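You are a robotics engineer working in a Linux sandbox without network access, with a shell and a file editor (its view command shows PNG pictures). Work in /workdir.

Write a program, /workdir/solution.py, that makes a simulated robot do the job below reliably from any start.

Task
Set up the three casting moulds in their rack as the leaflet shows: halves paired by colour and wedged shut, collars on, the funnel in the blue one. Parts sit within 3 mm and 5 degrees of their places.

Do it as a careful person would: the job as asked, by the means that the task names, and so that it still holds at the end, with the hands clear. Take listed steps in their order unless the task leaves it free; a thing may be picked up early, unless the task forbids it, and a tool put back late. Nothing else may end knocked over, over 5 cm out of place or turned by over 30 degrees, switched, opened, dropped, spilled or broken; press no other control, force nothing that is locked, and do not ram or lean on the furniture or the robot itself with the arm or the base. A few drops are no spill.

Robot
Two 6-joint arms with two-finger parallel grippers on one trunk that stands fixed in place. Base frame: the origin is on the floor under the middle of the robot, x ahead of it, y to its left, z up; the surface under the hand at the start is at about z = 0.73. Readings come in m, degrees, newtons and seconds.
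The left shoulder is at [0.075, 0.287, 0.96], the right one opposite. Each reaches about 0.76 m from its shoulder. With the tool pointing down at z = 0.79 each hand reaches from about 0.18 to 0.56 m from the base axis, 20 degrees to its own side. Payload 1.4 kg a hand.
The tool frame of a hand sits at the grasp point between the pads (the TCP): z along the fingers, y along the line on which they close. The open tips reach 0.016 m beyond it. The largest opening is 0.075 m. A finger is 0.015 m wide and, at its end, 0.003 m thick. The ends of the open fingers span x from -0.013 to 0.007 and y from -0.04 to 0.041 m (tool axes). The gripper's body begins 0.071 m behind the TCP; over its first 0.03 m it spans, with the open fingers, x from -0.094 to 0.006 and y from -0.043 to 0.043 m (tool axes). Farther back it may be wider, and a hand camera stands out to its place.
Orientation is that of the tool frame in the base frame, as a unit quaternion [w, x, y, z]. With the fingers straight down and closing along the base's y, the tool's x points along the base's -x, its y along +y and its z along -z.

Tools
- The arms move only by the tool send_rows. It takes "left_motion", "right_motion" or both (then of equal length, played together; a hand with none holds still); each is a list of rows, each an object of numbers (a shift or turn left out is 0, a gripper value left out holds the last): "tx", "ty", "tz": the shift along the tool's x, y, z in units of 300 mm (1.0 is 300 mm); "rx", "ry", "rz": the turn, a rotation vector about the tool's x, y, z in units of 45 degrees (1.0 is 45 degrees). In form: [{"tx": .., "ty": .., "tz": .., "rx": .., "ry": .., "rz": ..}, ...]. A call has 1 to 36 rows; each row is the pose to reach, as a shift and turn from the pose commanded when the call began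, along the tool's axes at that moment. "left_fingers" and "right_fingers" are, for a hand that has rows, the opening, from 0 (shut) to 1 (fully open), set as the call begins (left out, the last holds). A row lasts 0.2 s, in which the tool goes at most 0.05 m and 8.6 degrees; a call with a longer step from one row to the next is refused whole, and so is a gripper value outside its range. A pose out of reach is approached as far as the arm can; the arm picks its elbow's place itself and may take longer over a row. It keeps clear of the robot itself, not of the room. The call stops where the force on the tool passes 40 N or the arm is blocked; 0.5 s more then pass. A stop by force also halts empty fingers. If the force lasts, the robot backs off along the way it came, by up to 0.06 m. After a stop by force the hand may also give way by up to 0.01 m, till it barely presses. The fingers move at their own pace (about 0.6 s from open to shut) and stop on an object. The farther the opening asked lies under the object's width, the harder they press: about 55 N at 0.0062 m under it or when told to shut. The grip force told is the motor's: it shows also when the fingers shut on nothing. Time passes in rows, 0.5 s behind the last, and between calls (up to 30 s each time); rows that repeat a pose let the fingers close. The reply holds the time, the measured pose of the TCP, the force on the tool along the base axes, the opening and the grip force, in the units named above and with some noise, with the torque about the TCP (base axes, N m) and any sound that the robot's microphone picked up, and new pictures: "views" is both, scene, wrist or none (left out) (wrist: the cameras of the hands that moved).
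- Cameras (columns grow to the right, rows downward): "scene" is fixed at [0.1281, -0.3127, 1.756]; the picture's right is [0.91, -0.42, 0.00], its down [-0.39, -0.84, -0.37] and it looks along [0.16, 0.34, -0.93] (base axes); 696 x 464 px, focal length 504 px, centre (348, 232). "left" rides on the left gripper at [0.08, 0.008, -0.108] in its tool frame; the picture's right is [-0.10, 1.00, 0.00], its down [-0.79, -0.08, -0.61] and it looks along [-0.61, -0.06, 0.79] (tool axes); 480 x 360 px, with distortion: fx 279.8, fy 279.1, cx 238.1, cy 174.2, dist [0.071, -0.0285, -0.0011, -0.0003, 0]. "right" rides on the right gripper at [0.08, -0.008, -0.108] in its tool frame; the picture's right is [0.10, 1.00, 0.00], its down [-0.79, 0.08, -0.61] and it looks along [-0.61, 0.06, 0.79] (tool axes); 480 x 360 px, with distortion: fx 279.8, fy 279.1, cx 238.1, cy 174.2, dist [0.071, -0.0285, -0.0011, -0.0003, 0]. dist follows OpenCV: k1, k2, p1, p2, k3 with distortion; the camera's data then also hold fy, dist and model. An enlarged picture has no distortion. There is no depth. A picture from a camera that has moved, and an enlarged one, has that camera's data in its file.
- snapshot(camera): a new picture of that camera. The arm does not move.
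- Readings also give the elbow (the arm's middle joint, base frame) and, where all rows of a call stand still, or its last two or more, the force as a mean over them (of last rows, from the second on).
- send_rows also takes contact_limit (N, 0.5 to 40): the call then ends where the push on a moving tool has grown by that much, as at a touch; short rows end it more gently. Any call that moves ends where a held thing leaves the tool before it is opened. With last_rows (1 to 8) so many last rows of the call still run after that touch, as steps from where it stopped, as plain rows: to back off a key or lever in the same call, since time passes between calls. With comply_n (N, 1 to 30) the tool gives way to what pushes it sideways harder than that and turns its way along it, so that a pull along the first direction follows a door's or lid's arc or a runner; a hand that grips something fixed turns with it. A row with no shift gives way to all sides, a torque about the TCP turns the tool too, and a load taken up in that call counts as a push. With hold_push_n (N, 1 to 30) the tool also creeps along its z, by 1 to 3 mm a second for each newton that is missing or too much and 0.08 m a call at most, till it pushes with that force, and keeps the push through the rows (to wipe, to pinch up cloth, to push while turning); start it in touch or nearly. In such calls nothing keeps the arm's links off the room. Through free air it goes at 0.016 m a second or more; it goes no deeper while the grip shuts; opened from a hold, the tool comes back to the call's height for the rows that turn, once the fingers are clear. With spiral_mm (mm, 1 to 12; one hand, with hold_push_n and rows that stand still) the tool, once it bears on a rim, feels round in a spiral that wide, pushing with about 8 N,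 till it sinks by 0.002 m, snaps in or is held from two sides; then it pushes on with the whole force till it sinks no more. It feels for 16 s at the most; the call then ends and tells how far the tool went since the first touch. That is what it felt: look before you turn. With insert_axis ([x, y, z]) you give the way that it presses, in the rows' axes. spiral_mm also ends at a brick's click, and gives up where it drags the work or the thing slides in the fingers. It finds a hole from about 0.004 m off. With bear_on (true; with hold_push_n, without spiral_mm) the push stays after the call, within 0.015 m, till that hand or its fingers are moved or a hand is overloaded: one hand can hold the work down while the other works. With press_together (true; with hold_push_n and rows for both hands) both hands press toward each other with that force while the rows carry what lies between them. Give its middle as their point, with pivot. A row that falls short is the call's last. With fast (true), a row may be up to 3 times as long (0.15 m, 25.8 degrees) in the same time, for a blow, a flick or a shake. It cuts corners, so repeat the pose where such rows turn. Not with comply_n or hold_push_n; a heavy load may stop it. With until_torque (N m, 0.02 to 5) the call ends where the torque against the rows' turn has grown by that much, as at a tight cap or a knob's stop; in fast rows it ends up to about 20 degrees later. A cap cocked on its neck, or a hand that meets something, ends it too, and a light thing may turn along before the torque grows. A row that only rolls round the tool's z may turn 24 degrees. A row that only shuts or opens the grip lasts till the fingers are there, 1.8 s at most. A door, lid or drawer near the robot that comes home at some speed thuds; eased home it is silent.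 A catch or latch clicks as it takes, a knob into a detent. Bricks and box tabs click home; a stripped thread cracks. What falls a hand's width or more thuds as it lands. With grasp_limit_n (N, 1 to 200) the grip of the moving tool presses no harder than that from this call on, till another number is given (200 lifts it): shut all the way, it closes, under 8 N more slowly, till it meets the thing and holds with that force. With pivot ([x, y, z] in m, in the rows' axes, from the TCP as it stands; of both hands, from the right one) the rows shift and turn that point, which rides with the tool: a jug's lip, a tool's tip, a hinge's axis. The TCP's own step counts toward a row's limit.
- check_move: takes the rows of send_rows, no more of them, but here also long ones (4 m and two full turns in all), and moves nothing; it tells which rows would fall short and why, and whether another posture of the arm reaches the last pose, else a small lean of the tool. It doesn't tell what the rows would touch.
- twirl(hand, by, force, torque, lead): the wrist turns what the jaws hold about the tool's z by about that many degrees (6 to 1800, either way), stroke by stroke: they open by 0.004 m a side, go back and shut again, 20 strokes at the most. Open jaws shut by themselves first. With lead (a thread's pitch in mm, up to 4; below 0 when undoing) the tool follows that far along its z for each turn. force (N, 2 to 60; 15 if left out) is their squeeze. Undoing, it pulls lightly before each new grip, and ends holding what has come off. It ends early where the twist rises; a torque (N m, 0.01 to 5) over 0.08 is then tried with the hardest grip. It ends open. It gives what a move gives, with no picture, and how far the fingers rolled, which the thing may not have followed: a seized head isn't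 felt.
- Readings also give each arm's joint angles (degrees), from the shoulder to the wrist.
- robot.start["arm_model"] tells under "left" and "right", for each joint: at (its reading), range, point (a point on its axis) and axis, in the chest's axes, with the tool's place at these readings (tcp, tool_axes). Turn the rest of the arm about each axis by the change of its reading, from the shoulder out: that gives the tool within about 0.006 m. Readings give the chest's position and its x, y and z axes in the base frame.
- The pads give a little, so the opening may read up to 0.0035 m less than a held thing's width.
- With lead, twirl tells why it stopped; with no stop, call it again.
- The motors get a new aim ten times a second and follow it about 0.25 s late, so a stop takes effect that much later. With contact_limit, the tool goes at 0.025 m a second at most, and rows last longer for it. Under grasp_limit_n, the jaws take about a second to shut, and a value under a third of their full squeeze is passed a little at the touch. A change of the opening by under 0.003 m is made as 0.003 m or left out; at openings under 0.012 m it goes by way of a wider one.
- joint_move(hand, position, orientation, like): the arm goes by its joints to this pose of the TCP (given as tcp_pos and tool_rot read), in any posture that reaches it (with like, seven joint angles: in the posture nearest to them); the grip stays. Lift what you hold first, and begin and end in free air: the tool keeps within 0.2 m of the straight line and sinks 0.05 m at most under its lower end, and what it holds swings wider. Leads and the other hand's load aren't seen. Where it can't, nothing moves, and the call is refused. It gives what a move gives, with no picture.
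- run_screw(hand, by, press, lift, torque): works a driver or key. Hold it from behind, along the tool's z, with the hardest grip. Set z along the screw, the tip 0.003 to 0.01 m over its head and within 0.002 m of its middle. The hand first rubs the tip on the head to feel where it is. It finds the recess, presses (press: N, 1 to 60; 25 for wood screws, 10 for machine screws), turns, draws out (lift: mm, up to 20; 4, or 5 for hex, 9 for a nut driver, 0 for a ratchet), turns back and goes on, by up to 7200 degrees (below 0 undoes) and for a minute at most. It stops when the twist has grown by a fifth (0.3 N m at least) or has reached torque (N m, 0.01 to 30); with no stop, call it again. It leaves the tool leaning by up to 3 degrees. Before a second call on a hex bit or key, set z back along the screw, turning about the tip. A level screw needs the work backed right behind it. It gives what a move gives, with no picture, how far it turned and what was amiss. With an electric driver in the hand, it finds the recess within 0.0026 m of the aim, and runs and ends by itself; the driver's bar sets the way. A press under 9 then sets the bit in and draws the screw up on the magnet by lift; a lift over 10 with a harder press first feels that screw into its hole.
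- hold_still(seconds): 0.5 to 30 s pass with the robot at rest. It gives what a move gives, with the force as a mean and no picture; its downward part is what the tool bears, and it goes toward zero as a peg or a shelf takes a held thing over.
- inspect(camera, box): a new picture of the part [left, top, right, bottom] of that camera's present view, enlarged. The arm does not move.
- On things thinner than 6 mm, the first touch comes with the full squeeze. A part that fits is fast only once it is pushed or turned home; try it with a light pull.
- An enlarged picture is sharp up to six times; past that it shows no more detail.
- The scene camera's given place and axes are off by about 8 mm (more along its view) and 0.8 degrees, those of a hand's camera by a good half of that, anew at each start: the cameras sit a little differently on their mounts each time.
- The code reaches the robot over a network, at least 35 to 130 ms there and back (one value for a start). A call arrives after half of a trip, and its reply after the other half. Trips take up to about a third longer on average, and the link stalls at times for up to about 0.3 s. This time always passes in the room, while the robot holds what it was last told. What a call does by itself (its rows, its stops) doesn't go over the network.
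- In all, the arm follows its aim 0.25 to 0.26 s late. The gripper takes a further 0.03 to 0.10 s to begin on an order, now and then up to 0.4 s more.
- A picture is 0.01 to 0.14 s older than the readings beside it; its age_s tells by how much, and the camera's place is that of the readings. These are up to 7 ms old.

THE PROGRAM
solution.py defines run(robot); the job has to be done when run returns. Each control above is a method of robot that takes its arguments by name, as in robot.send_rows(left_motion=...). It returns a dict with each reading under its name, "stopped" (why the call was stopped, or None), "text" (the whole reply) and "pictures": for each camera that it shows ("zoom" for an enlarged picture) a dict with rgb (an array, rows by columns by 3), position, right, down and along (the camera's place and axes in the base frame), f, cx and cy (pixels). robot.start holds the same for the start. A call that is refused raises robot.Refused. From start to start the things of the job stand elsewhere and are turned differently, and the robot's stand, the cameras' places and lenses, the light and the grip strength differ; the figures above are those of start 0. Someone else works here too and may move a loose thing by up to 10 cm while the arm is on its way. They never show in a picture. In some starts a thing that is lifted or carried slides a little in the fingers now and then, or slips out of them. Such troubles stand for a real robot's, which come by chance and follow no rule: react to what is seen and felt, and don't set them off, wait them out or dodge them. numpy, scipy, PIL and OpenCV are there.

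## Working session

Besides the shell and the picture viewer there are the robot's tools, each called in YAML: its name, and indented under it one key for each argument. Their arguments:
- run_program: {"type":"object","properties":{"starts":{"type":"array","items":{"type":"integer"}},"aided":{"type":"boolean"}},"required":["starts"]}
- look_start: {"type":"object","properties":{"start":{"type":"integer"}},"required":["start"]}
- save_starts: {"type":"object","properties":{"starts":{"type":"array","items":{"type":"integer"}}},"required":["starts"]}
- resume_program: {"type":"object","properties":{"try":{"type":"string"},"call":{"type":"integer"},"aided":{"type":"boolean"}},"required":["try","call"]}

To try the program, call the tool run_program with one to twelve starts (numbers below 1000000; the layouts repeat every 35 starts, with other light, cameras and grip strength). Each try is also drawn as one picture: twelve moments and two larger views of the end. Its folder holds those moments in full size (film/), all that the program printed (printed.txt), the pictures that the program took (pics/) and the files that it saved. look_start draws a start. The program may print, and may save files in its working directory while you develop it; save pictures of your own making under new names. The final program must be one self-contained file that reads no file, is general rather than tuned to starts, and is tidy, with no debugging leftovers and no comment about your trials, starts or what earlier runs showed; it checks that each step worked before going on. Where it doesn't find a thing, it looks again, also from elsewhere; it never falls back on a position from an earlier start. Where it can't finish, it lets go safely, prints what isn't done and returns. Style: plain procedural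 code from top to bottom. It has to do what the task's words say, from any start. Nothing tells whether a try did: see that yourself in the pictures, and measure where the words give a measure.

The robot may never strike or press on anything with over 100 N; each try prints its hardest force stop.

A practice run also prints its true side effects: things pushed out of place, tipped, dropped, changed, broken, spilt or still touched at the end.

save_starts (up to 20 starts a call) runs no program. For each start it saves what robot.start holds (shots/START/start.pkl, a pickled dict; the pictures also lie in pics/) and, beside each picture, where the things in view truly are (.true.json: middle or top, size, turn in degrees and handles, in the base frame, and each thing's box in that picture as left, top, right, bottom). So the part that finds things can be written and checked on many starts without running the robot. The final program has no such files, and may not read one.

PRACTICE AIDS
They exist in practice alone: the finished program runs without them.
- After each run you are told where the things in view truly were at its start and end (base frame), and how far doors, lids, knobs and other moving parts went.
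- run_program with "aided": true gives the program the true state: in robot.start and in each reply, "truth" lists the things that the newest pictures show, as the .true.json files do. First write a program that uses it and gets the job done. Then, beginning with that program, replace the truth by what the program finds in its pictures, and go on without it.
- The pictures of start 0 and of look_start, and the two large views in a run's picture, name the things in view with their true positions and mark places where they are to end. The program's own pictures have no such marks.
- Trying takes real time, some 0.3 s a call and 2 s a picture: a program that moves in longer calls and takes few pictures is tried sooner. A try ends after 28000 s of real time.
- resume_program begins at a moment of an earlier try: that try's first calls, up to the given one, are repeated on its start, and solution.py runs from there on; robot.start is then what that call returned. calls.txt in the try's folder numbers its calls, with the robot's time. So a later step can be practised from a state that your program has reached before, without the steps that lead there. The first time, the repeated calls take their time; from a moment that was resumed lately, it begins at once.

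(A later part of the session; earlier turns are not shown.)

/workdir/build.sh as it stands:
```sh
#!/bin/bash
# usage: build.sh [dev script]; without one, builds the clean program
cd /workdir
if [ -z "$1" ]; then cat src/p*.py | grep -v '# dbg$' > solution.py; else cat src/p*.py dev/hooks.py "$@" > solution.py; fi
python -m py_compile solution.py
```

resume_program:
  try: "031_start122"
  call: 606

```text
start 122: the program ran to its end; ended at 1111 s after 2 calls; force stops 0; side effects: none; picture: runs/032_start122/film.png
truly, at the start (base frame, m): blue-striped mould half middle [0.471, 0.275, 0.784], turned 126.0 degrees; blue-striped mould half middle [0.339, -0.096, 0.784], turned 0.0 degrees; wooden wedge middle [0.206, 0.255, 0.777], turned -90.0 degrees; pouring collar middle [0.353, 0.567, 0.755], turned -148.0 degrees; green-striped mould half middle [0.427, 0.453, 0.784], turned -100.0 degrees; green-striped mould half middle [0.467, 0.091, 0.784], turned -73.0 degrees; wooden wedge middle [0.248, 0.236, 0.746], turned -1.0 degrees; pouring collar middle [0.276, 0.431, 0.755], turned -42.0 degrees; yellow-striped mould half middle [0.258, 0.303, 0.784], turned -174.0 degrees; yellow-striped mould half middle [0.388, -0.164, 0.784], turned -164.0 degrees; wooden wedge middle [0.206, 0.105, 0.777], turned -90.0 degrees; pouring collar middle [0.341, -0.019, 0.755], turned 11.0 degrees; slip funnel middle [0.29, -0.208, 0.772], turned 174.0 degrees; casting rack middle [0.369, 0.18, 0.777], turned -90.0 degrees; casting mould board middle [0.325, 0.18, 0.748], turned -90.0 degrees; casting mould leaflet middle [0.643, 0.088, 0.863], turned -90.0 degrees
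truly, at the end (base frame, m): blue-striped mould half middle [0.388, 0.281, 0.804], turned -90.0 degrees; blue-striped mould half middle [0.363, 0.281, 0.804], turned 90.0 degrees; wooden wedge middle [0.338, 0.18, 0.801], turned -90.0 degrees; pouring collar middle [0.375, 0.179, 0.852], turned -168.0 degrees; green-striped mould half middle [0.363, 0.179, 0.804], turned 90.0 degrees; green-striped mould half middle [0.388, 0.179, 0.804], turned -90.0 degrees; wooden wedge middle [0.338, 0.08, 0.8], turned -90.0 degrees; pouring collar middle [0.376, 0.28, 0.852], turned 99.0 degrees; yellow-striped mould half middle [0.363, 0.08, 0.804], turned 90.0 degrees; yellow-striped mould half middle [0.388, 0.079, 0.804], turned -90.0 degrees; wooden wedge middle [0.338, 0.282, 0.801], turned -90.0 degrees; pouring collar middle [0.375, 0.08, 0.852], turned -175.0 degrees; slip funnel middle [0.376, 0.28, 0.875], turned -112.0 degrees; casting rack middle [0.369, 0.18, 0.777], turned -90.0 degrees; casting mould board middle [0.325, 0.18, 0.748], turned -90.0 degrees; casting mould leaflet middle [0.643, 0.088, 0.863], turned -90.0 degrees
```

```bash
cd /workdir && ./build.sh && cmp solution.py tmp/solution_031.py && echo restored
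```

```text
restored
```

run_program:
  starts: [141,156,166,174,164,146,148,150,154,163,168,159]

```text
start 141: the program ran to its end; ended at 1262 s after 719 calls; force stops 0; side effects: none; picture: runs/033_start141/film.png
truly, at the start (base frame, m): blue-striped mould half middle [0.736, 0.14, 0.784], turned -45.0 degrees; blue-striped mould half middle [0.339, -0.277, 0.784], turned 115.0 degrees; wooden wedge middle [0.397, 0.105, 0.777], turned -135.0 degrees; pouring collar middle [0.684, 0.211, 0.755], turned 154.0 degrees; green-striped mould half middle [0.482, 0.133, 0.784], turned -85.0 degrees; green-striped mould half middle [0.223, -0.299, 0.784], turned -107.0 degrees; wooden wedge middle [0.344, 0.052, 0.777], turned -135.0 degrees; pouring collar middle [0.564, 0.232, 0.755], turned -64.0 degrees; yellow-striped mould half middle [0.655, 0.15, 0.784], turned 120.0 degrees; yellow-striped mould half middle [0.284, -0.365, 0.784], turned 17.0 degrees; wooden wedge middle [0.291, -0.001, 0.777], turned -135.0 degrees; pouring collar middle [0.281, -0.088, 0.755], turned -115.0 degrees; slip funnel middle [0.242, -0.215, 0.76], turned 115.0 degrees; casting rack middle [0.459, -0.063, 0.777], turned -135.0 degrees; casting mould board middle [0.428, -0.032, 0.748], turned -135.0 degrees; casting mould leaflet middle [0.595, -0.319, 0.863], turned -138.0 degrees
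truly, at the end (base frame, m): blue-striped mould half middle [0.525, 0.012, 0.804], turned 45.0 degrees; blue-striped mould half middle [0.543, -0.006, 0.804], turned -135.0 degrees; wooden wedge middle [0.439, -0.04, 0.801], turned -135.0 degrees; pouring collar middle [0.392, -0.138, 0.852], turned 102.0 degrees; green-striped mould half middle [0.472, -0.077, 0.804], turned -135.0 degrees; green-striped mould half middle [0.454, -0.059, 0.804], turned 45.0 degrees; wooden wedge middle [0.509, 0.031, 0.8], turned -135.0 degrees; pouring collar middle [0.534, 0.004, 0.852], turned -66.0 degrees; yellow-striped mould half middle [0.384, -0.13, 0.804], turned 45.0 degrees; yellow-striped mould half middle [0.401, -0.148, 0.804], turned -135.0 degrees; wooden wedge middle [0.368, -0.111, 0.8], turned -135.0 degrees; pouring collar middle [0.463, -0.068, 0.852], turned 43.0 degrees; slip funnel middle [0.535, 0.003, 0.875], turned -53.0 degrees
front half of the blue mould: the left arm stopped short (stopped in row 7 (left hand): the held thing left the tool; the commanded pose is now the measured one)
front half of the yellow mould: the left arm stopped short (stopped in row 7 (left hand): the held thing left the tool; the commanded pose is now the measured one)
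funnel of the blue mould: the right arm stopped short (stopped in row 6 (right hand): the held thing left the tool; the commanded pose is now the measured one)
the funnel slipped from the fingers
All three moulds are set up.

start 156: the program ran to its end; ended at 1032 s after 646 calls; force stops 0; side effects: none; picture: runs/033_start156/film.png
truly, at the start (base frame, m): blue-striped mould half middle [0.356, 0.574, 0.784], turned -94.0 degrees; blue-striped mould half middle [0.355, -0.176, 0.784], turned -14.0 degrees; wooden wedge middle [0.225, 0.326, 0.746], turned 98.0 degrees; pouring collar middle [0.297, 0.511, 0.755], turned 105.0 degrees; green-striped mould half middle [0.266, 0.582, 0.784], turned -89.0 degrees; green-striped mould half middle [0.247, -0.109, 0.784], turned 113.0 degrees; wooden wedge middle [0.206, 0.18, 0.777], turned -90.0 degrees; pouring collar middle [0.298, 0.402, 0.755], turned 86.0 degrees; yellow-striped mould half middle [0.41, 0.449, 0.784], turned 112.0 degrees; yellow-striped mould half middle [0.472, 0.224, 0.784], turned -63.0 degrees; wooden wedge middle [0.206, 0.105, 0.777], turned -90.0 degrees; pouring collar middle [0.267, 0.038, 0.755], turned 114.0 degrees; slip funnel middle [0.25, -0.185, 0.773], turned -90.0 degrees; casting rack middle [0.369, 0.18, 0.777], turned -90.0 degrees; casting mould board middle [0.325, 0.18, 0.748], turned -90.0 degrees; casting mould leaflet middle [0.632, 0.27, 0.863], turned -89.0 degrees
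truly, at the end (base frame, m): blue-striped mould half middle [0.388, 0.28, 0.804], turned -90.0 degrees; blue-striped mould half middle [0.363, 0.28, 0.804], turned 90.0 degrees; wooden wedge middle [0.338, 0.08, 0.8], turned -90.0 degrees; pouring collar middle [0.375, 0.28, 0.852], turned 177.0 degrees; green-striped mould half middle [0.388, 0.18, 0.804], turned -90.0 degrees; green-striped mould half middle [0.363, 0.181, 0.804], turned 90.0 degrees; wooden wedge middle [0.338, 0.182, 0.8], turned -90.0 degrees; pouring collar middle [0.376, 0.18, 0.852], turned 129.0 degrees; yellow-striped mould half middle [0.363, 0.08, 0.804], turned 90.0 degrees; yellow-striped mould half middle [0.388, 0.08, 0.804], turned -90.0 degrees; wooden wedge middle [0.338, 0.28, 0.801], turned -90.0 degrees; pouring collar middle [0.375, 0.08, 0.852], turned 65.0 degrees; slip funnel middle [0.375, 0.279, 0.875], turned 6.0 degrees
All three moulds are set up.

start 166: the program ran to its end; ended at 1277 s after 779 calls; force stops 0; side effects: none; picture: runs/033_start166/film.png
truly, at the start (base frame, m): blue-striped mould half middle [0.678, 0.034, 0.784], turned -132.0 degrees; blue-striped mould half middle [0.319, -0.292, 0.784], turned -36.0 degrees; wooden wedge middle [0.467, 0.176, 0.777], turned -135.0 degrees; pouring collar middle [0.709, 0.302, 0.755], turned 95.0 degrees; green-striped mould half middle [0.81, 0.167, 0.784], turned 145.0 degrees; green-striped mould half middle [0.365, -0.139, 0.784], turned 45.0 degrees; wooden wedge middle [0.438, 0.097, 0.761], turned -135.0 degrees; pouring collar middle [0.571, 0.196, 0.755], turned -106.0 degrees; yellow-striped mould half middle [0.784, 0.289, 0.784], turned -149.0 degrees; yellow-striped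 mould half middle [0.387, -0.208, 0.784], turned -99.0 degrees; wooden wedge middle [0.361, 0.07, 0.777], turned -135.0 degrees; pouring collar middle [0.23, -0.144, 0.755], turned -80.0 degrees; slip funnel middle [0.229, -0.245, 0.772], turned 131.0 degrees; casting rack middle [0.53, 0.008, 0.777], turned -135.0 degrees; casting mould board middle [0.499, 0.039, 0.748], turned -135.0 degrees; casting mould leaflet middle [0.723, -0.177, 0.863], turned -140.0 degrees
truly, at the end (base frame, m): blue-striped mould half middle [0.614, 0.064, 0.804], turned -135.0 degrees; blue-striped mould half middle [0.596, 0.082, 0.804], turned 45.0 degrees; wooden wedge middle [0.58, 0.101, 0.8], turned -135.0 degrees; pouring collar middle [0.464, -0.068, 0.852], turned 82.0 degrees; green-striped mould half middle [0.526, 0.012, 0.804], turned 45.0 degrees; green-striped mould half middle [0.544, -0.005, 0.804], turned -135.0 degrees; wooden wedge middle [0.439, -0.04, 0.799], turned -135.0 degrees; pouring collar middle [0.605, 0.073, 0.852], turned -54.0 degrees; yellow-striped mould half middle [0.455, -0.059, 0.804], turned 45.0 degrees; yellow-striped mould half middle [0.473, -0.077, 0.804], turned -135.0 degrees; wooden wedge middle [0.509, 0.03, 0.801], turned -135.0 degrees; pouring collar middle [0.535, 0.004, 0.852], turned 2.0 degrees; slip funnel middle [0.606, 0.073, 0.875], turned -171.0 degrees
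back half of the green mould: not in its place
All three moulds are set up.

start 174: the program ran to its end; ended at 901 s after 565 calls; force stops 0; side effects: none; picture: runs/033_start174/film.png
truly, at the start (base frame, m): blue-striped mould half middle [0.546, 0.573, 0.784], turned 71.0 degrees; blue-striped mould half middle [0.506, 0.033, 0.784], turned 140.0 degrees; wooden wedge middle [0.341, 0.423, 0.746], turned -91.0 degrees; pouring collar middle [0.389, 0.667, 0.755], turned 101.0 degrees; green-striped mould half middle [0.461, 0.655, 0.784], turned 96.0 degrees; green-striped mould half middle [0.444, -0.103, 0.784], turned -79.0 degrees; wooden wedge middle [0.306, 0.28, 0.777], turned -90.0 degrees; pouring collar middle [0.355, 0.5, 0.755], turned -90.0 degrees; yellow-striped mould half middle [0.441, 0.554, 0.784], turned 157.0 degrees; yellow-striped mould half middle [0.431, 0.081, 0.784], turned -4.0 degrees; wooden wedge middle [0.306, 0.205, 0.777], turned -90.0 degrees; pouring collar middle [0.353, 0.066, 0.755], turned 81.0 degrees; slip funnel middle [0.352, -0.037, 0.772], turned -116.0 degrees; casting mould board middle [0.425, 0.28, 0.748], turned -90.0 degrees; casting rack middle [0.469, 0.28, 0.777], turned -90.0 degrees
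truly, at the end (base frame, m): blue-striped mould half middle [0.463, 0.38, 0.804], turned 90.0 degrees; blue-striped mould half middle [0.488, 0.379, 0.804], turned -90.0 degrees; wooden wedge middle [0.438, 0.179, 0.799], turned -90.0 degrees; pouring collar middle [0.475, 0.28, 0.852], turned 45.0 degrees; green-striped mould half middle [0.463, 0.28, 0.804], turned 90.0 degrees; green-striped mould half middle [0.488, 0.28, 0.804], turned -90.0 degrees; wooden wedge middle [0.438, 0.28, 0.8], turned -90.0 degrees; pouring collar middle [0.476, 0.379, 0.852], turned 34.0 degrees; yellow-striped mould half middle [0.463, 0.179, 0.804], turned 90.0 degrees; yellow-striped mould half middle [0.488, 0.179, 0.804], turned -90.0 degrees; wooden wedge middle [0.438, 0.381, 0.8], turned -90.0 degrees; pouring collar middle [0.476, 0.18, 0.852], turned -8.0 degrees; slip funnel middle [0.476, 0.378, 0.875], turned -133.0 degrees
All three moulds are set up.

start 164: the program ran to its end; ended at 891 s after 571 calls; force stops 0; side effects: none; picture: runs/033_start164/film.png
truly, at the start (base frame, m): blue-striped mould half middle [0.491, 0.679, 0.784], turned -14.0 degrees; blue-striped mould half middle [0.59, -0.016, 0.784], turned 134.0 degrees; wooden wedge middle [0.306, 0.355, 0.777], turned -90.0 degrees; pouring collar middle [0.387, 0.613, 0.755], turned -143.0 degrees; green-striped mould half middle [0.578, 0.565, 0.784], turned -103.0 degrees; green-striped mould half middle [0.479, -0.022, 0.784], turned -156.0 degrees; wooden wedge middle [0.306, 0.28, 0.777], turned -90.0 degrees; pouring collar middle [0.393, 0.519, 0.755], turned 35.0 degrees; yellow-striped mould half middle [0.369, 0.439, 0.784], turned -45.0 degrees; yellow-striped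 mould half middle [0.451, -0.129, 0.784], turned 2.0 degrees; wooden wedge middle [0.359, 0.167, 0.746], turned -30.0 degrees; pouring collar middle [0.375, 0.078, 0.755], turned -173.0 degrees; slip funnel middle [0.392, -0.038, 0.76], turned -88.0 degrees; casting mould board middle [0.425, 0.28, 0.748], turned -90.0 degrees; casting rack middle [0.469, 0.28, 0.777], turned -90.0 degrees
truly, at the end (base frame, m): blue-striped mould half middle [0.488, 0.379, 0.804], turned -90.0 degrees; blue-striped mould half middle [0.463, 0.379, 0.804], turned 90.0 degrees; wooden wedge middle [0.438, 0.38, 0.801], turned -90.0 degrees; pouring collar middle [0.475, 0.279, 0.852], turned 177.0 degrees; green-striped mould half middle [0.488, 0.279, 0.804], turned -90.0 degrees; green-striped mould half middle [0.463, 0.279, 0.804], turned 90.0 degrees; wooden wedge middle [0.438, 0.28, 0.8], turned -90.0 degrees; pouring collar middle [0.475, 0.379, 0.852], turned 46.0 degrees; yellow-striped mould half middle [0.488, 0.179, 0.804], turned -90.0 degrees; yellow-striped mould half middle [0.463, 0.18, 0.804], turned 90.0 degrees; wooden wedge middle [0.438, 0.179, 0.8], turned -90.0 degrees; pouring collar middle [0.476, 0.179, 0.852], turned 60.0 degrees; slip funnel middle [0.476, 0.379, 0.875], turned -163.0 degrees
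All three moulds are set up.

start 146: the program ran to its end; ended at 841 s after 544 calls; force stops 0; side effects: none; picture: runs/033_start146/film.png
truly, at the start (base frame, m): blue-striped mould half middle [0.444, 0.388, 0.784], turned 177.0 degrees; blue-striped mould half middle [0.371, -0.314, 0.784], turned -87.0 degrees; wooden wedge middle [0.206, 0.105, 0.777], turned -90.0 degrees; pouring collar middle [0.338, 0.335, 0.755], turned -19.0 degrees; green-striped mould half middle [0.253, 0.398, 0.784], turned -33.0 degrees; green-striped mould half middle [0.362, -0.214, 0.784], turned 78.0 degrees; wooden wedge middle [0.232, 0.039, 0.777], turned -113.0 degrees; pouring collar middle [0.28, 0.259, 0.755], turned -62.0 degrees; yellow-striped mould half middle [0.368, 0.266, 0.784], turned -139.0 degrees; yellow-striped mould half middle [0.471, -0.005, 0.784], turned 105.0 degrees; wooden wedge middle [0.231, -0.127, 0.746], turned -1.0 degrees; pouring collar middle [0.3, -0.25, 0.755], turned -79.0 degrees; slip funnel middle [0.25, -0.335, 0.773], turned -90.0 degrees; casting rack middle [0.369, 0.03, 0.777], turned -90.0 degrees; casting mould board middle [0.325, 0.03, 0.748], turned -90.0 degrees; casting mould leaflet middle [0.651, 0.101, 0.863], turned -79.0 degrees
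truly, at the end (base frame, m): blue-striped mould half middle [0.363, 0.13, 0.804], turned 90.0 degrees; blue-striped mould half middle [0.388, 0.129, 0.804], turned -90.0 degrees; wooden wedge middle [0.338, 0.03, 0.801], turned -90.0 degrees; pouring collar middle [0.375, 0.13, 0.852], turned 151.0 degrees; green-striped mould half middle [0.388, 0.03, 0.804], turned -90.0 degrees; green-striped mould half middle [0.363, 0.03, 0.804], turned 90.0 degrees; wooden wedge middle [0.338, 0.13, 0.8], turned -90.0 degrees; pouring collar middle [0.375, 0.03, 0.852], turned 72.0 degrees; yellow-striped mould half middle [0.388, -0.069, 0.804], turned -90.0 degrees; yellow-striped mould half middle [0.363, -0.069, 0.804], turned 90.0 degrees; wooden wedge middle [0.338, -0.072, 0.799], turned -90.0 degrees; pouring collar middle [0.376, -0.069, 0.852], turned -110.0 degrees; slip funnel middle [0.375, 0.129, 0.875], turned 30.0 degrees
All three moulds are set up.

start 148: the program ran to its end; ended at 878 s after 558 calls; force stops 0; side effects: none; picture: runs/033_start148/film.png
truly, at the start (base frame, m): blue-striped mould half middle [0.321, 0.305, 0.784], turned -84.0 degrees; blue-striped mould half middle [0.396, -0.239, 0.784], turned 142.0 degrees; wooden wedge middle [0.206, 0.155, 0.777], turned -90.0 degrees; pouring collar middle [0.28, 0.399, 0.755], turned -37.0 degrees; green-striped mould half middle [0.371, 0.425, 0.784], turned 85.0 degrees; green-striped mould half middle [0.264, 0.113, 0.784], turned 171.0 degrees; wooden wedge middle [0.206, 0.08, 0.777], turned -90.0 degrees; pouring collar middle [0.248, 0.314, 0.755], turned -136.0 degrees; yellow-striped mould half middle [0.566, 0.359, 0.744], turned 117.0 degrees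; yellow-striped mould half middle [0.469, -0.083, 0.784], turned 87.0 degrees; wooden wedge middle [0.206, 0.005, 0.777], turned -90.0 degrees; pouring collar middle [0.26, -0.111, 0.755], turned -150.0 degrees; slip funnel middle [0.296, -0.247, 0.76], turned -49.0 degrees; casting rack middle [0.369, 0.08, 0.777], turned -90.0 degrees; casting mould board middle [0.325, 0.08, 0.748], turned -90.0 degrees; casting mould leaflet middle [0.617, -0.057, 0.863], turned -90.0 degrees
truly, at the end (base frame, m): blue-striped mould half middle [0.388, 0.179, 0.804], turned -90.0 degrees; blue-striped mould half middle [0.363, 0.179, 0.804], turned 90.0 degrees; wooden wedge middle [0.338, -0.019, 0.799], turned -90.0 degrees; pouring collar middle [0.375, 0.081, 0.852], turned -45.0 degrees; green-striped mould half middle [0.363, 0.081, 0.804], turned 90.0 degrees; green-striped mould half middle [0.388, 0.08, 0.804], turned -90.0 degrees; wooden wedge middle [0.338, 0.18, 0.8], turned -90.0 degrees; pouring collar middle [0.376, 0.179, 0.852], turned -117.0 degrees; yellow-striped mould half middle [0.388, -0.021, 0.804], turned -90.0 degrees; yellow-striped mould half middle [0.363, -0.021, 0.804], turned 90.0 degrees; wooden wedge middle [0.338, 0.081, 0.801], turned -90.0 degrees; pouring collar middle [0.376, -0.021, 0.852], turned 28.0 degrees; slip funnel middle [0.376, 0.179, 0.875], turned -60.0 degrees
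All three moulds are set up.

start 150: the program ran to its end; ended at 958 s after 575 calls; force stops 0; side effects: none; picture: runs/033_start150/film.png
truly, at the start (base frame, m): blue-striped mould half middle [0.562, 0.422, 0.759], turned -73.0 degrees; blue-striped mould half middle [0.335, -0.245, 0.784], turned 155.0 degrees; wooden wedge middle [0.206, 0.155, 0.777], turned -90.0 degrees; pouring collar middle [0.267, 0.466, 0.755], turned 118.0 degrees; green-striped mould half middle [0.255, 0.238, 0.784], turned -139.0 degrees; green-striped mould half middle [0.324, -0.123, 0.784], turned -151.0 degrees; wooden wedge middle [0.206, 0.08, 0.777], turned -90.0 degrees; pouring collar middle [0.255, 0.3, 0.755], turned -90.0 degrees; yellow-striped mould half middle [0.465, 0.191, 0.784], turned 70.0 degrees; yellow-striped mould half middle [0.454, -0.183, 0.784], turned -158.0 degrees; wooden wedge middle [0.206, 0.005, 0.777], turned -90.0 degrees; pouring collar middle [0.237, -0.137, 0.755], turned 167.0 degrees; slip funnel middle [0.339, -0.32, 0.772], turned 77.0 degrees; casting rack middle [0.369, 0.08, 0.777], turned -90.0 degrees; casting mould board middle [0.325, 0.08, 0.748], turned -90.0 degrees; casting mould leaflet middle [0.604, 0.081, 0.863], turned -90.0 degrees
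truly, at the end (base frame, m): blue-striped mould half middle [0.363, 0.18, 0.804], turned 90.0 degrees; blue-striped mould half middle [0.388, 0.18, 0.804], turned -90.0 degrees; wooden wedge middle [0.338, 0.08, 0.8], turned -90.0 degrees; pouring collar middle [0.375, -0.021, 0.852], turned 20.0 degrees; green-striped mould half middle [0.388, 0.08, 0.804], turned -90.0 degrees; green-striped mould half middle [0.363, 0.08, 0.804], turned 90.0 degrees; wooden wedge middle [0.338, 0.181, 0.801], turned -90.0 degrees; pouring collar middle [0.376, 0.18, 0.852], turned 41.0 degrees; yellow-striped mould half middle [0.363, -0.02, 0.804], turned 90.0 degrees; yellow-striped mould half middle [0.388, -0.021, 0.804], turned -90.0 degrees; wooden wedge middle [0.338, -0.02, 0.801], turned -90.0 degrees; pouring collar middle [0.376, 0.08, 0.852], turned 60.0 degrees; slip funnel middle [0.376, 0.18, 0.875], turned 64.0 degrees
All three moulds are set up.

start 154: the program ran to its end; ended at 981 s after 607 calls; force stops 0; side effects: none; picture: runs/033_start154/film.png
truly, at the start (base frame, m): blue-striped mould half middle [0.436, 0.358, 0.784], turned 5.0 degrees; blue-striped mould half middle [0.331, -0.177, 0.784], turned -159.0 degrees; wooden wedge middle [0.206, 0.155, 0.777], turned -90.0 degrees; pouring collar middle [0.282, 0.364, 0.755], turned 5.0 degrees; green-striped mould half middle [0.47, 0.125, 0.784], turned 4.0 degrees; green-striped mould half middle [0.266, 0.079, 0.784], turned 127.0 degrees; wooden wedge middle [0.206, 0.08, 0.777], turned -90.0 degrees; pouring collar middle [0.259, 0.19, 0.755], turned -144.0 degrees; yellow-striped mould half middle [0.311, 0.278, 0.784], turned 1.0 degrees; yellow-striped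 mould half middle [0.426, -0.198, 0.784], turned -170.0 degrees; wooden wedge middle [0.224, -0.077, 0.746], turned 46.0 degrees; pouring collar middle [0.304, -0.113, 0.755], turned 162.0 degrees; slip funnel middle [0.251, -0.232, 0.772], turned 7.0 degrees; casting rack middle [0.369, 0.08, 0.777], turned -90.0 degrees; casting mould board middle [0.325, 0.08, 0.748], turned -90.0 degrees; casting mould leaflet middle [0.636, 0.111, 0.863], turned -93.0 degrees
truly, at the end (base frame, m): blue-striped mould half middle [0.363, 0.18, 0.804], turned 90.0 degrees; blue-striped mould half middle [0.388, 0.18, 0.804], turned -90.0 degrees; wooden wedge middle [0.338, 0.081, 0.8], turned -90.0 degrees; pouring collar middle [0.375, -0.019, 0.852], turned 117.0 degrees; green-striped mould half middle [0.363, 0.08, 0.804], turned 90.0 degrees; green-striped mould half middle [0.388, 0.08, 0.804], turned -90.0 degrees; wooden wedge middle [0.338, 0.181, 0.801], turned -90.0 degrees; pouring collar middle [0.376, 0.08, 0.852], turned -162.0 degrees; yellow-striped mould half middle [0.388, -0.019, 0.804], turned -90.0 degrees; yellow-striped mould half middle [0.363, -0.02, 0.804], turned 90.0 degrees; wooden wedge middle [0.338, -0.02, 0.801], turned -90.0 degrees; pouring collar middle [0.376, 0.18, 0.852], turned 180.0 degrees; slip funnel middle [0.376, 0.179, 0.875], turned 101.0 degrees
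wedge of the blue mould: not in its place
collar of the yellow mould: no way to take a collar
All three moulds are set up.

start 163: the program ran to its end; ended at 1040 s after 594 calls; force stops 0; side effects: none; picture: runs/033_start163/film.png
truly, at the start (base frame, m): blue-striped mould half middle [0.41, 0.458, 0.784], turned -27.0 degrees; blue-striped mould half middle [0.372, -0.144, 0.784], turned -179.0 degrees; wooden wedge middle [0.206, 0.155, 0.777], turned -90.0 degrees; pouring collar middle [0.284, 0.419, 0.755], turned 57.0 degrees; green-striped mould half middle [0.382, 0.364, 0.784], turned 59.0 degrees; green-striped mould half middle [0.441, -0.204, 0.784], turned 27.0 degrees; wooden wedge middle [0.206, 0.08, 0.777], turned -90.0 degrees; pouring collar middle [0.255, 0.3, 0.755], turned -90.0 degrees; yellow-striped mould half middle [0.257, 0.195, 0.784], turned -79.0 degrees; yellow-striped mould half middle [0.473, -0.12, 0.784], turned 123.0 degrees; wooden wedge middle [0.24, -0.064, 0.746], turned -59.0 degrees; pouring collar middle [0.255, -0.16, 0.755], turned -90.0 degrees; slip funnel middle [0.285, -0.299, 0.772], turned -156.0 degrees; casting rack middle [0.369, 0.08, 0.777], turned -90.0 degrees; casting mould board middle [0.325, 0.08, 0.748], turned -90.0 degrees; casting mould leaflet middle [0.636, 0.084, 0.863], turned -89.0 degrees
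truly, at the end (base frame, m): blue-striped mould half middle [0.363, 0.18, 0.804], turned 90.0 degrees; blue-striped mould half middle [0.388, 0.181, 0.804], turned -90.0 degrees; wooden wedge middle [0.338, 0.18, 0.801], turned -90.0 degrees; pouring collar middle [0.375, 0.08, 0.852], turned 14.0 degrees; green-striped mould half middle [0.363, 0.08, 0.804], turned 90.0 degrees; green-striped mould half middle [0.388, 0.079, 0.804], turned -90.0 degrees; wooden wedge middle [0.338, 0.081, 0.8], turned -90.0 degrees; pouring collar middle [0.375, 0.18, 0.852], turned -87.0 degrees; yellow-striped mould half middle [0.388, -0.02, 0.804], turned -90.0 degrees; yellow-striped mould half middle [0.363, -0.02, 0.804], turned 90.0 degrees; wooden wedge middle [0.338, -0.02, 0.801], turned -90.0 degrees; pouring collar middle [0.376, -0.02, 0.852], turned -128.0 degrees; slip funnel middle [0.375, 0.18, 0.875], turned -75.0 degrees
front half of the yellow mould: the right arm stopped short (stopped in row 5 (right hand): the held thing left the tool; the commanded pose is now the measured one)
All three moulds are set up.

start 168: the program ran to its end; ended at 928 s after 565 calls; force stops 0; side effects: none; picture: runs/033_start168/film.png
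truly, at the start (base frame, m): blue-striped mould half middle [0.33, 0.371, 0.784], turned 131.0 degrees; blue-striped mould half middle [0.437, -0.207, 0.784], turned -141.0 degrees; wooden wedge middle [0.206, 0.155, 0.777], turned -90.0 degrees; pouring collar middle [0.236, 0.396, 0.755], turned 0.0 degrees; green-striped mould half middle [0.56, 0.374, 0.759], turned 149.0 degrees; green-striped mould half middle [0.364, -0.314, 0.784], turned 57.0 degrees; wooden wedge middle [0.206, 0.08, 0.777], turned -90.0 degrees; pouring collar middle [0.238, 0.221, 0.755], turned -87.0 degrees; yellow-striped mould half middle [0.473, 0.071, 0.784], turned 117.0 degrees; yellow-striped mould half middle [0.426, -0.126, 0.784], turned -35.0 degrees; wooden wedge middle [0.206, 0.005, 0.777], turned -90.0 degrees; pouring collar middle [0.244, -0.098, 0.755], turned 46.0 degrees; slip funnel middle [0.287, -0.305, 0.772], turned -78.0 degrees; casting rack middle [0.369, 0.08, 0.777], turned -90.0 degrees; casting mould board middle [0.325, 0.08, 0.748], turned -90.0 degrees; casting mould leaflet middle [0.641, 0.089, 0.863], turned -88.0 degrees
truly, at the end (base frame, m): blue-striped mould half middle [0.363, 0.18, 0.804], turned 90.0 degrees; blue-striped mould half middle [0.388, 0.18, 0.804], turned -90.0 degrees; wooden wedge middle [0.338, 0.182, 0.801], turned -90.0 degrees; pouring collar middle [0.375, 0.08, 0.852], turned 137.0 degrees; green-striped mould half middle [0.388, 0.081, 0.804], turned -90.0 degrees; green-striped mould half middle [0.363, 0.081, 0.804], turned 90.0 degrees; wooden wedge middle [0.338, -0.019, 0.801], turned -90.0 degrees; pouring collar middle [0.376, 0.18, 0.852], turned 54.0 degrees; yellow-striped mould half middle [0.363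, -0.021, 0.804], turned 90.0 degrees; yellow-striped mould half middle [0.388, -0.021, 0.804], turned -90.0 degrees; wooden wedge middle [0.338, 0.081, 0.801], turned -90.0 degrees; pouring collar middle [0.375, -0.021, 0.852], turned -102.0 degrees; slip funnel middle [0.376, 0.179, 0.875], turned -1.0 degrees
All three moulds are set up.

start 159: the program ran to its end; ended at 864 s after 494 calls; force stops 0; side effects: none; picture: runs/033_start159/film.png
truly, at the start (base frame, m): blue-striped mould half middle [0.567, 0.489, 0.784], turned -159.0 degrees; blue-striped mould half middle [0.506, -0.032, 0.784], turned 82.0 degrees; wooden wedge middle [0.306, 0.355, 0.777], turned -90.0 degrees; pouring collar middle [0.373, 0.608, 0.755], turned -169.0 degrees; green-striped mould half middle [0.459, 0.51, 0.784], turned 24.0 degrees; green-striped mould half middle [0.367, 0.285, 0.784], turned 87.0 degrees; wooden wedge middle [0.306, 0.28, 0.777], turned -90.0 degrees; pouring collar middle [0.373, 0.42, 0.755], turned 100.0 degrees; yellow-striped mould half middle [0.347, 0.486, 0.784], turned 30.0 degrees; yellow-striped mould half middle [0.367, 0.173, 0.784], turned 41.0 degrees; wooden wedge middle [0.306, 0.205, 0.777], turned -90.0 degrees; pouring collar middle [0.398, 0.08, 0.755], turned -102.0 degrees; slip funnel middle [0.419, -0.105, 0.772], turned -149.0 degrees; casting rack middle [0.469, 0.28, 0.777], turned -90.0 degrees; casting mould board middle [0.425, 0.28, 0.748], turned -90.0 degrees; tall kiln prop middle [0.48, -0.1, 0.624], turned -90.0 degrees
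truly, at the end (base frame, m): blue-striped mould half middle [0.488, 0.379, 0.804], turned -90.0 degrees; blue-striped mould half middle [0.463, 0.38, 0.804], turned 90.0 degrees; wooden wedge middle [0.438, 0.178, 0.799], turned -90.0 degrees; pouring collar middle [0.475, 0.181, 0.852], turned -33.0 degrees; green-striped mould half middle [0.488, 0.28, 0.804], turned -90.0 degrees; green-striped mould half middle [0.463, 0.28, 0.804], turned 90.0 degrees; wooden wedge middle [0.438, 0.28, 0.8], turned -90.0 degrees; pouring collar middle [0.475, 0.38, 0.852], turned 84.0 degrees; yellow-striped mould half middle [0.488, 0.181, 0.804], turned -90.0 degrees; yellow-striped mould half middle [0.463, 0.181, 0.804], turned 90.0 degrees; wooden wedge middle [0.438, 0.379, 0.801], turned -90.0 degrees; pouring collar middle [0.476, 0.28, 0.852], turned 119.0 degrees; slip funnel middle [0.475, 0.379, 0.875], turned -107.0 degrees; casting mould board middle [0.425, 0.28, 0.748], turned -90.0 degrees
front half of the green mould: the left arm stopped short (stopped in row 5 (left hand): the held thing left the tool; the commanded pose is now the measured one)
front half of the green mould: the fingers did not close on the half as planned
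All three moulds are set up.
```

```bash
cd /workdir && cmp solution.py runs/033_start141/solution.py && cmp solution.py runs/031_start120/solution.py && echo unchanged; grep -n -i -E 'dbg|truth|open\(|pickle|start [0-9]|trial|debug|TODO' solution.py; grep -c '' solution.py; grep -n '^\s*#' solution.py | grep -v -e '-----' ; python -m pyflakes solution.py 2>&1 | head
```

```text
unchanged
1290:            reopen(part.step)
1742:def reopen(step):
1943:TRIAL_SPOTS = ((0, 0), (1, 0), (-1, 0), (0, 1), (0, -1), (2, 0), (-2, 0), (0, 0))
2000:    for attempt, spot in enumerate(TRIAL_SPOTS):
2180:        reopen(step)
2335
151:# A shape has points on its edges, to be matched with pictures, and convex solids, which hide
152:# things and must not be hit.  An edge point is a row: place, direction, the normals of the
153:# faces on its left and right, their colours, and when it shows: always, in outline or face-on.
329:# Sections of a finger: z in the tool frame, the x of its two edges, and its thickness.
385:# The robot itself: the forearm and the wrist in their own frames, the trunk in the base frame.
393:# Round the bench: the table, the room that parts not yet found may take up, and that of the leaflet.
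647:# Plans are made in true joint angles.  They differ from the readings by an error that is
648:# learnt from the pictures, and the readings trail the aim by the joints' friction.
1932:# For each kind of seat: the level of its mouth, the play allowed there in x and y, and the offsets
1933:# in x that keep the part off its neighbours: at the mouth, a little above it and high above it.
2134:# How far a part may be off its place: in x, y and z, and in degrees.
python3.13: No module named pyflakes
```

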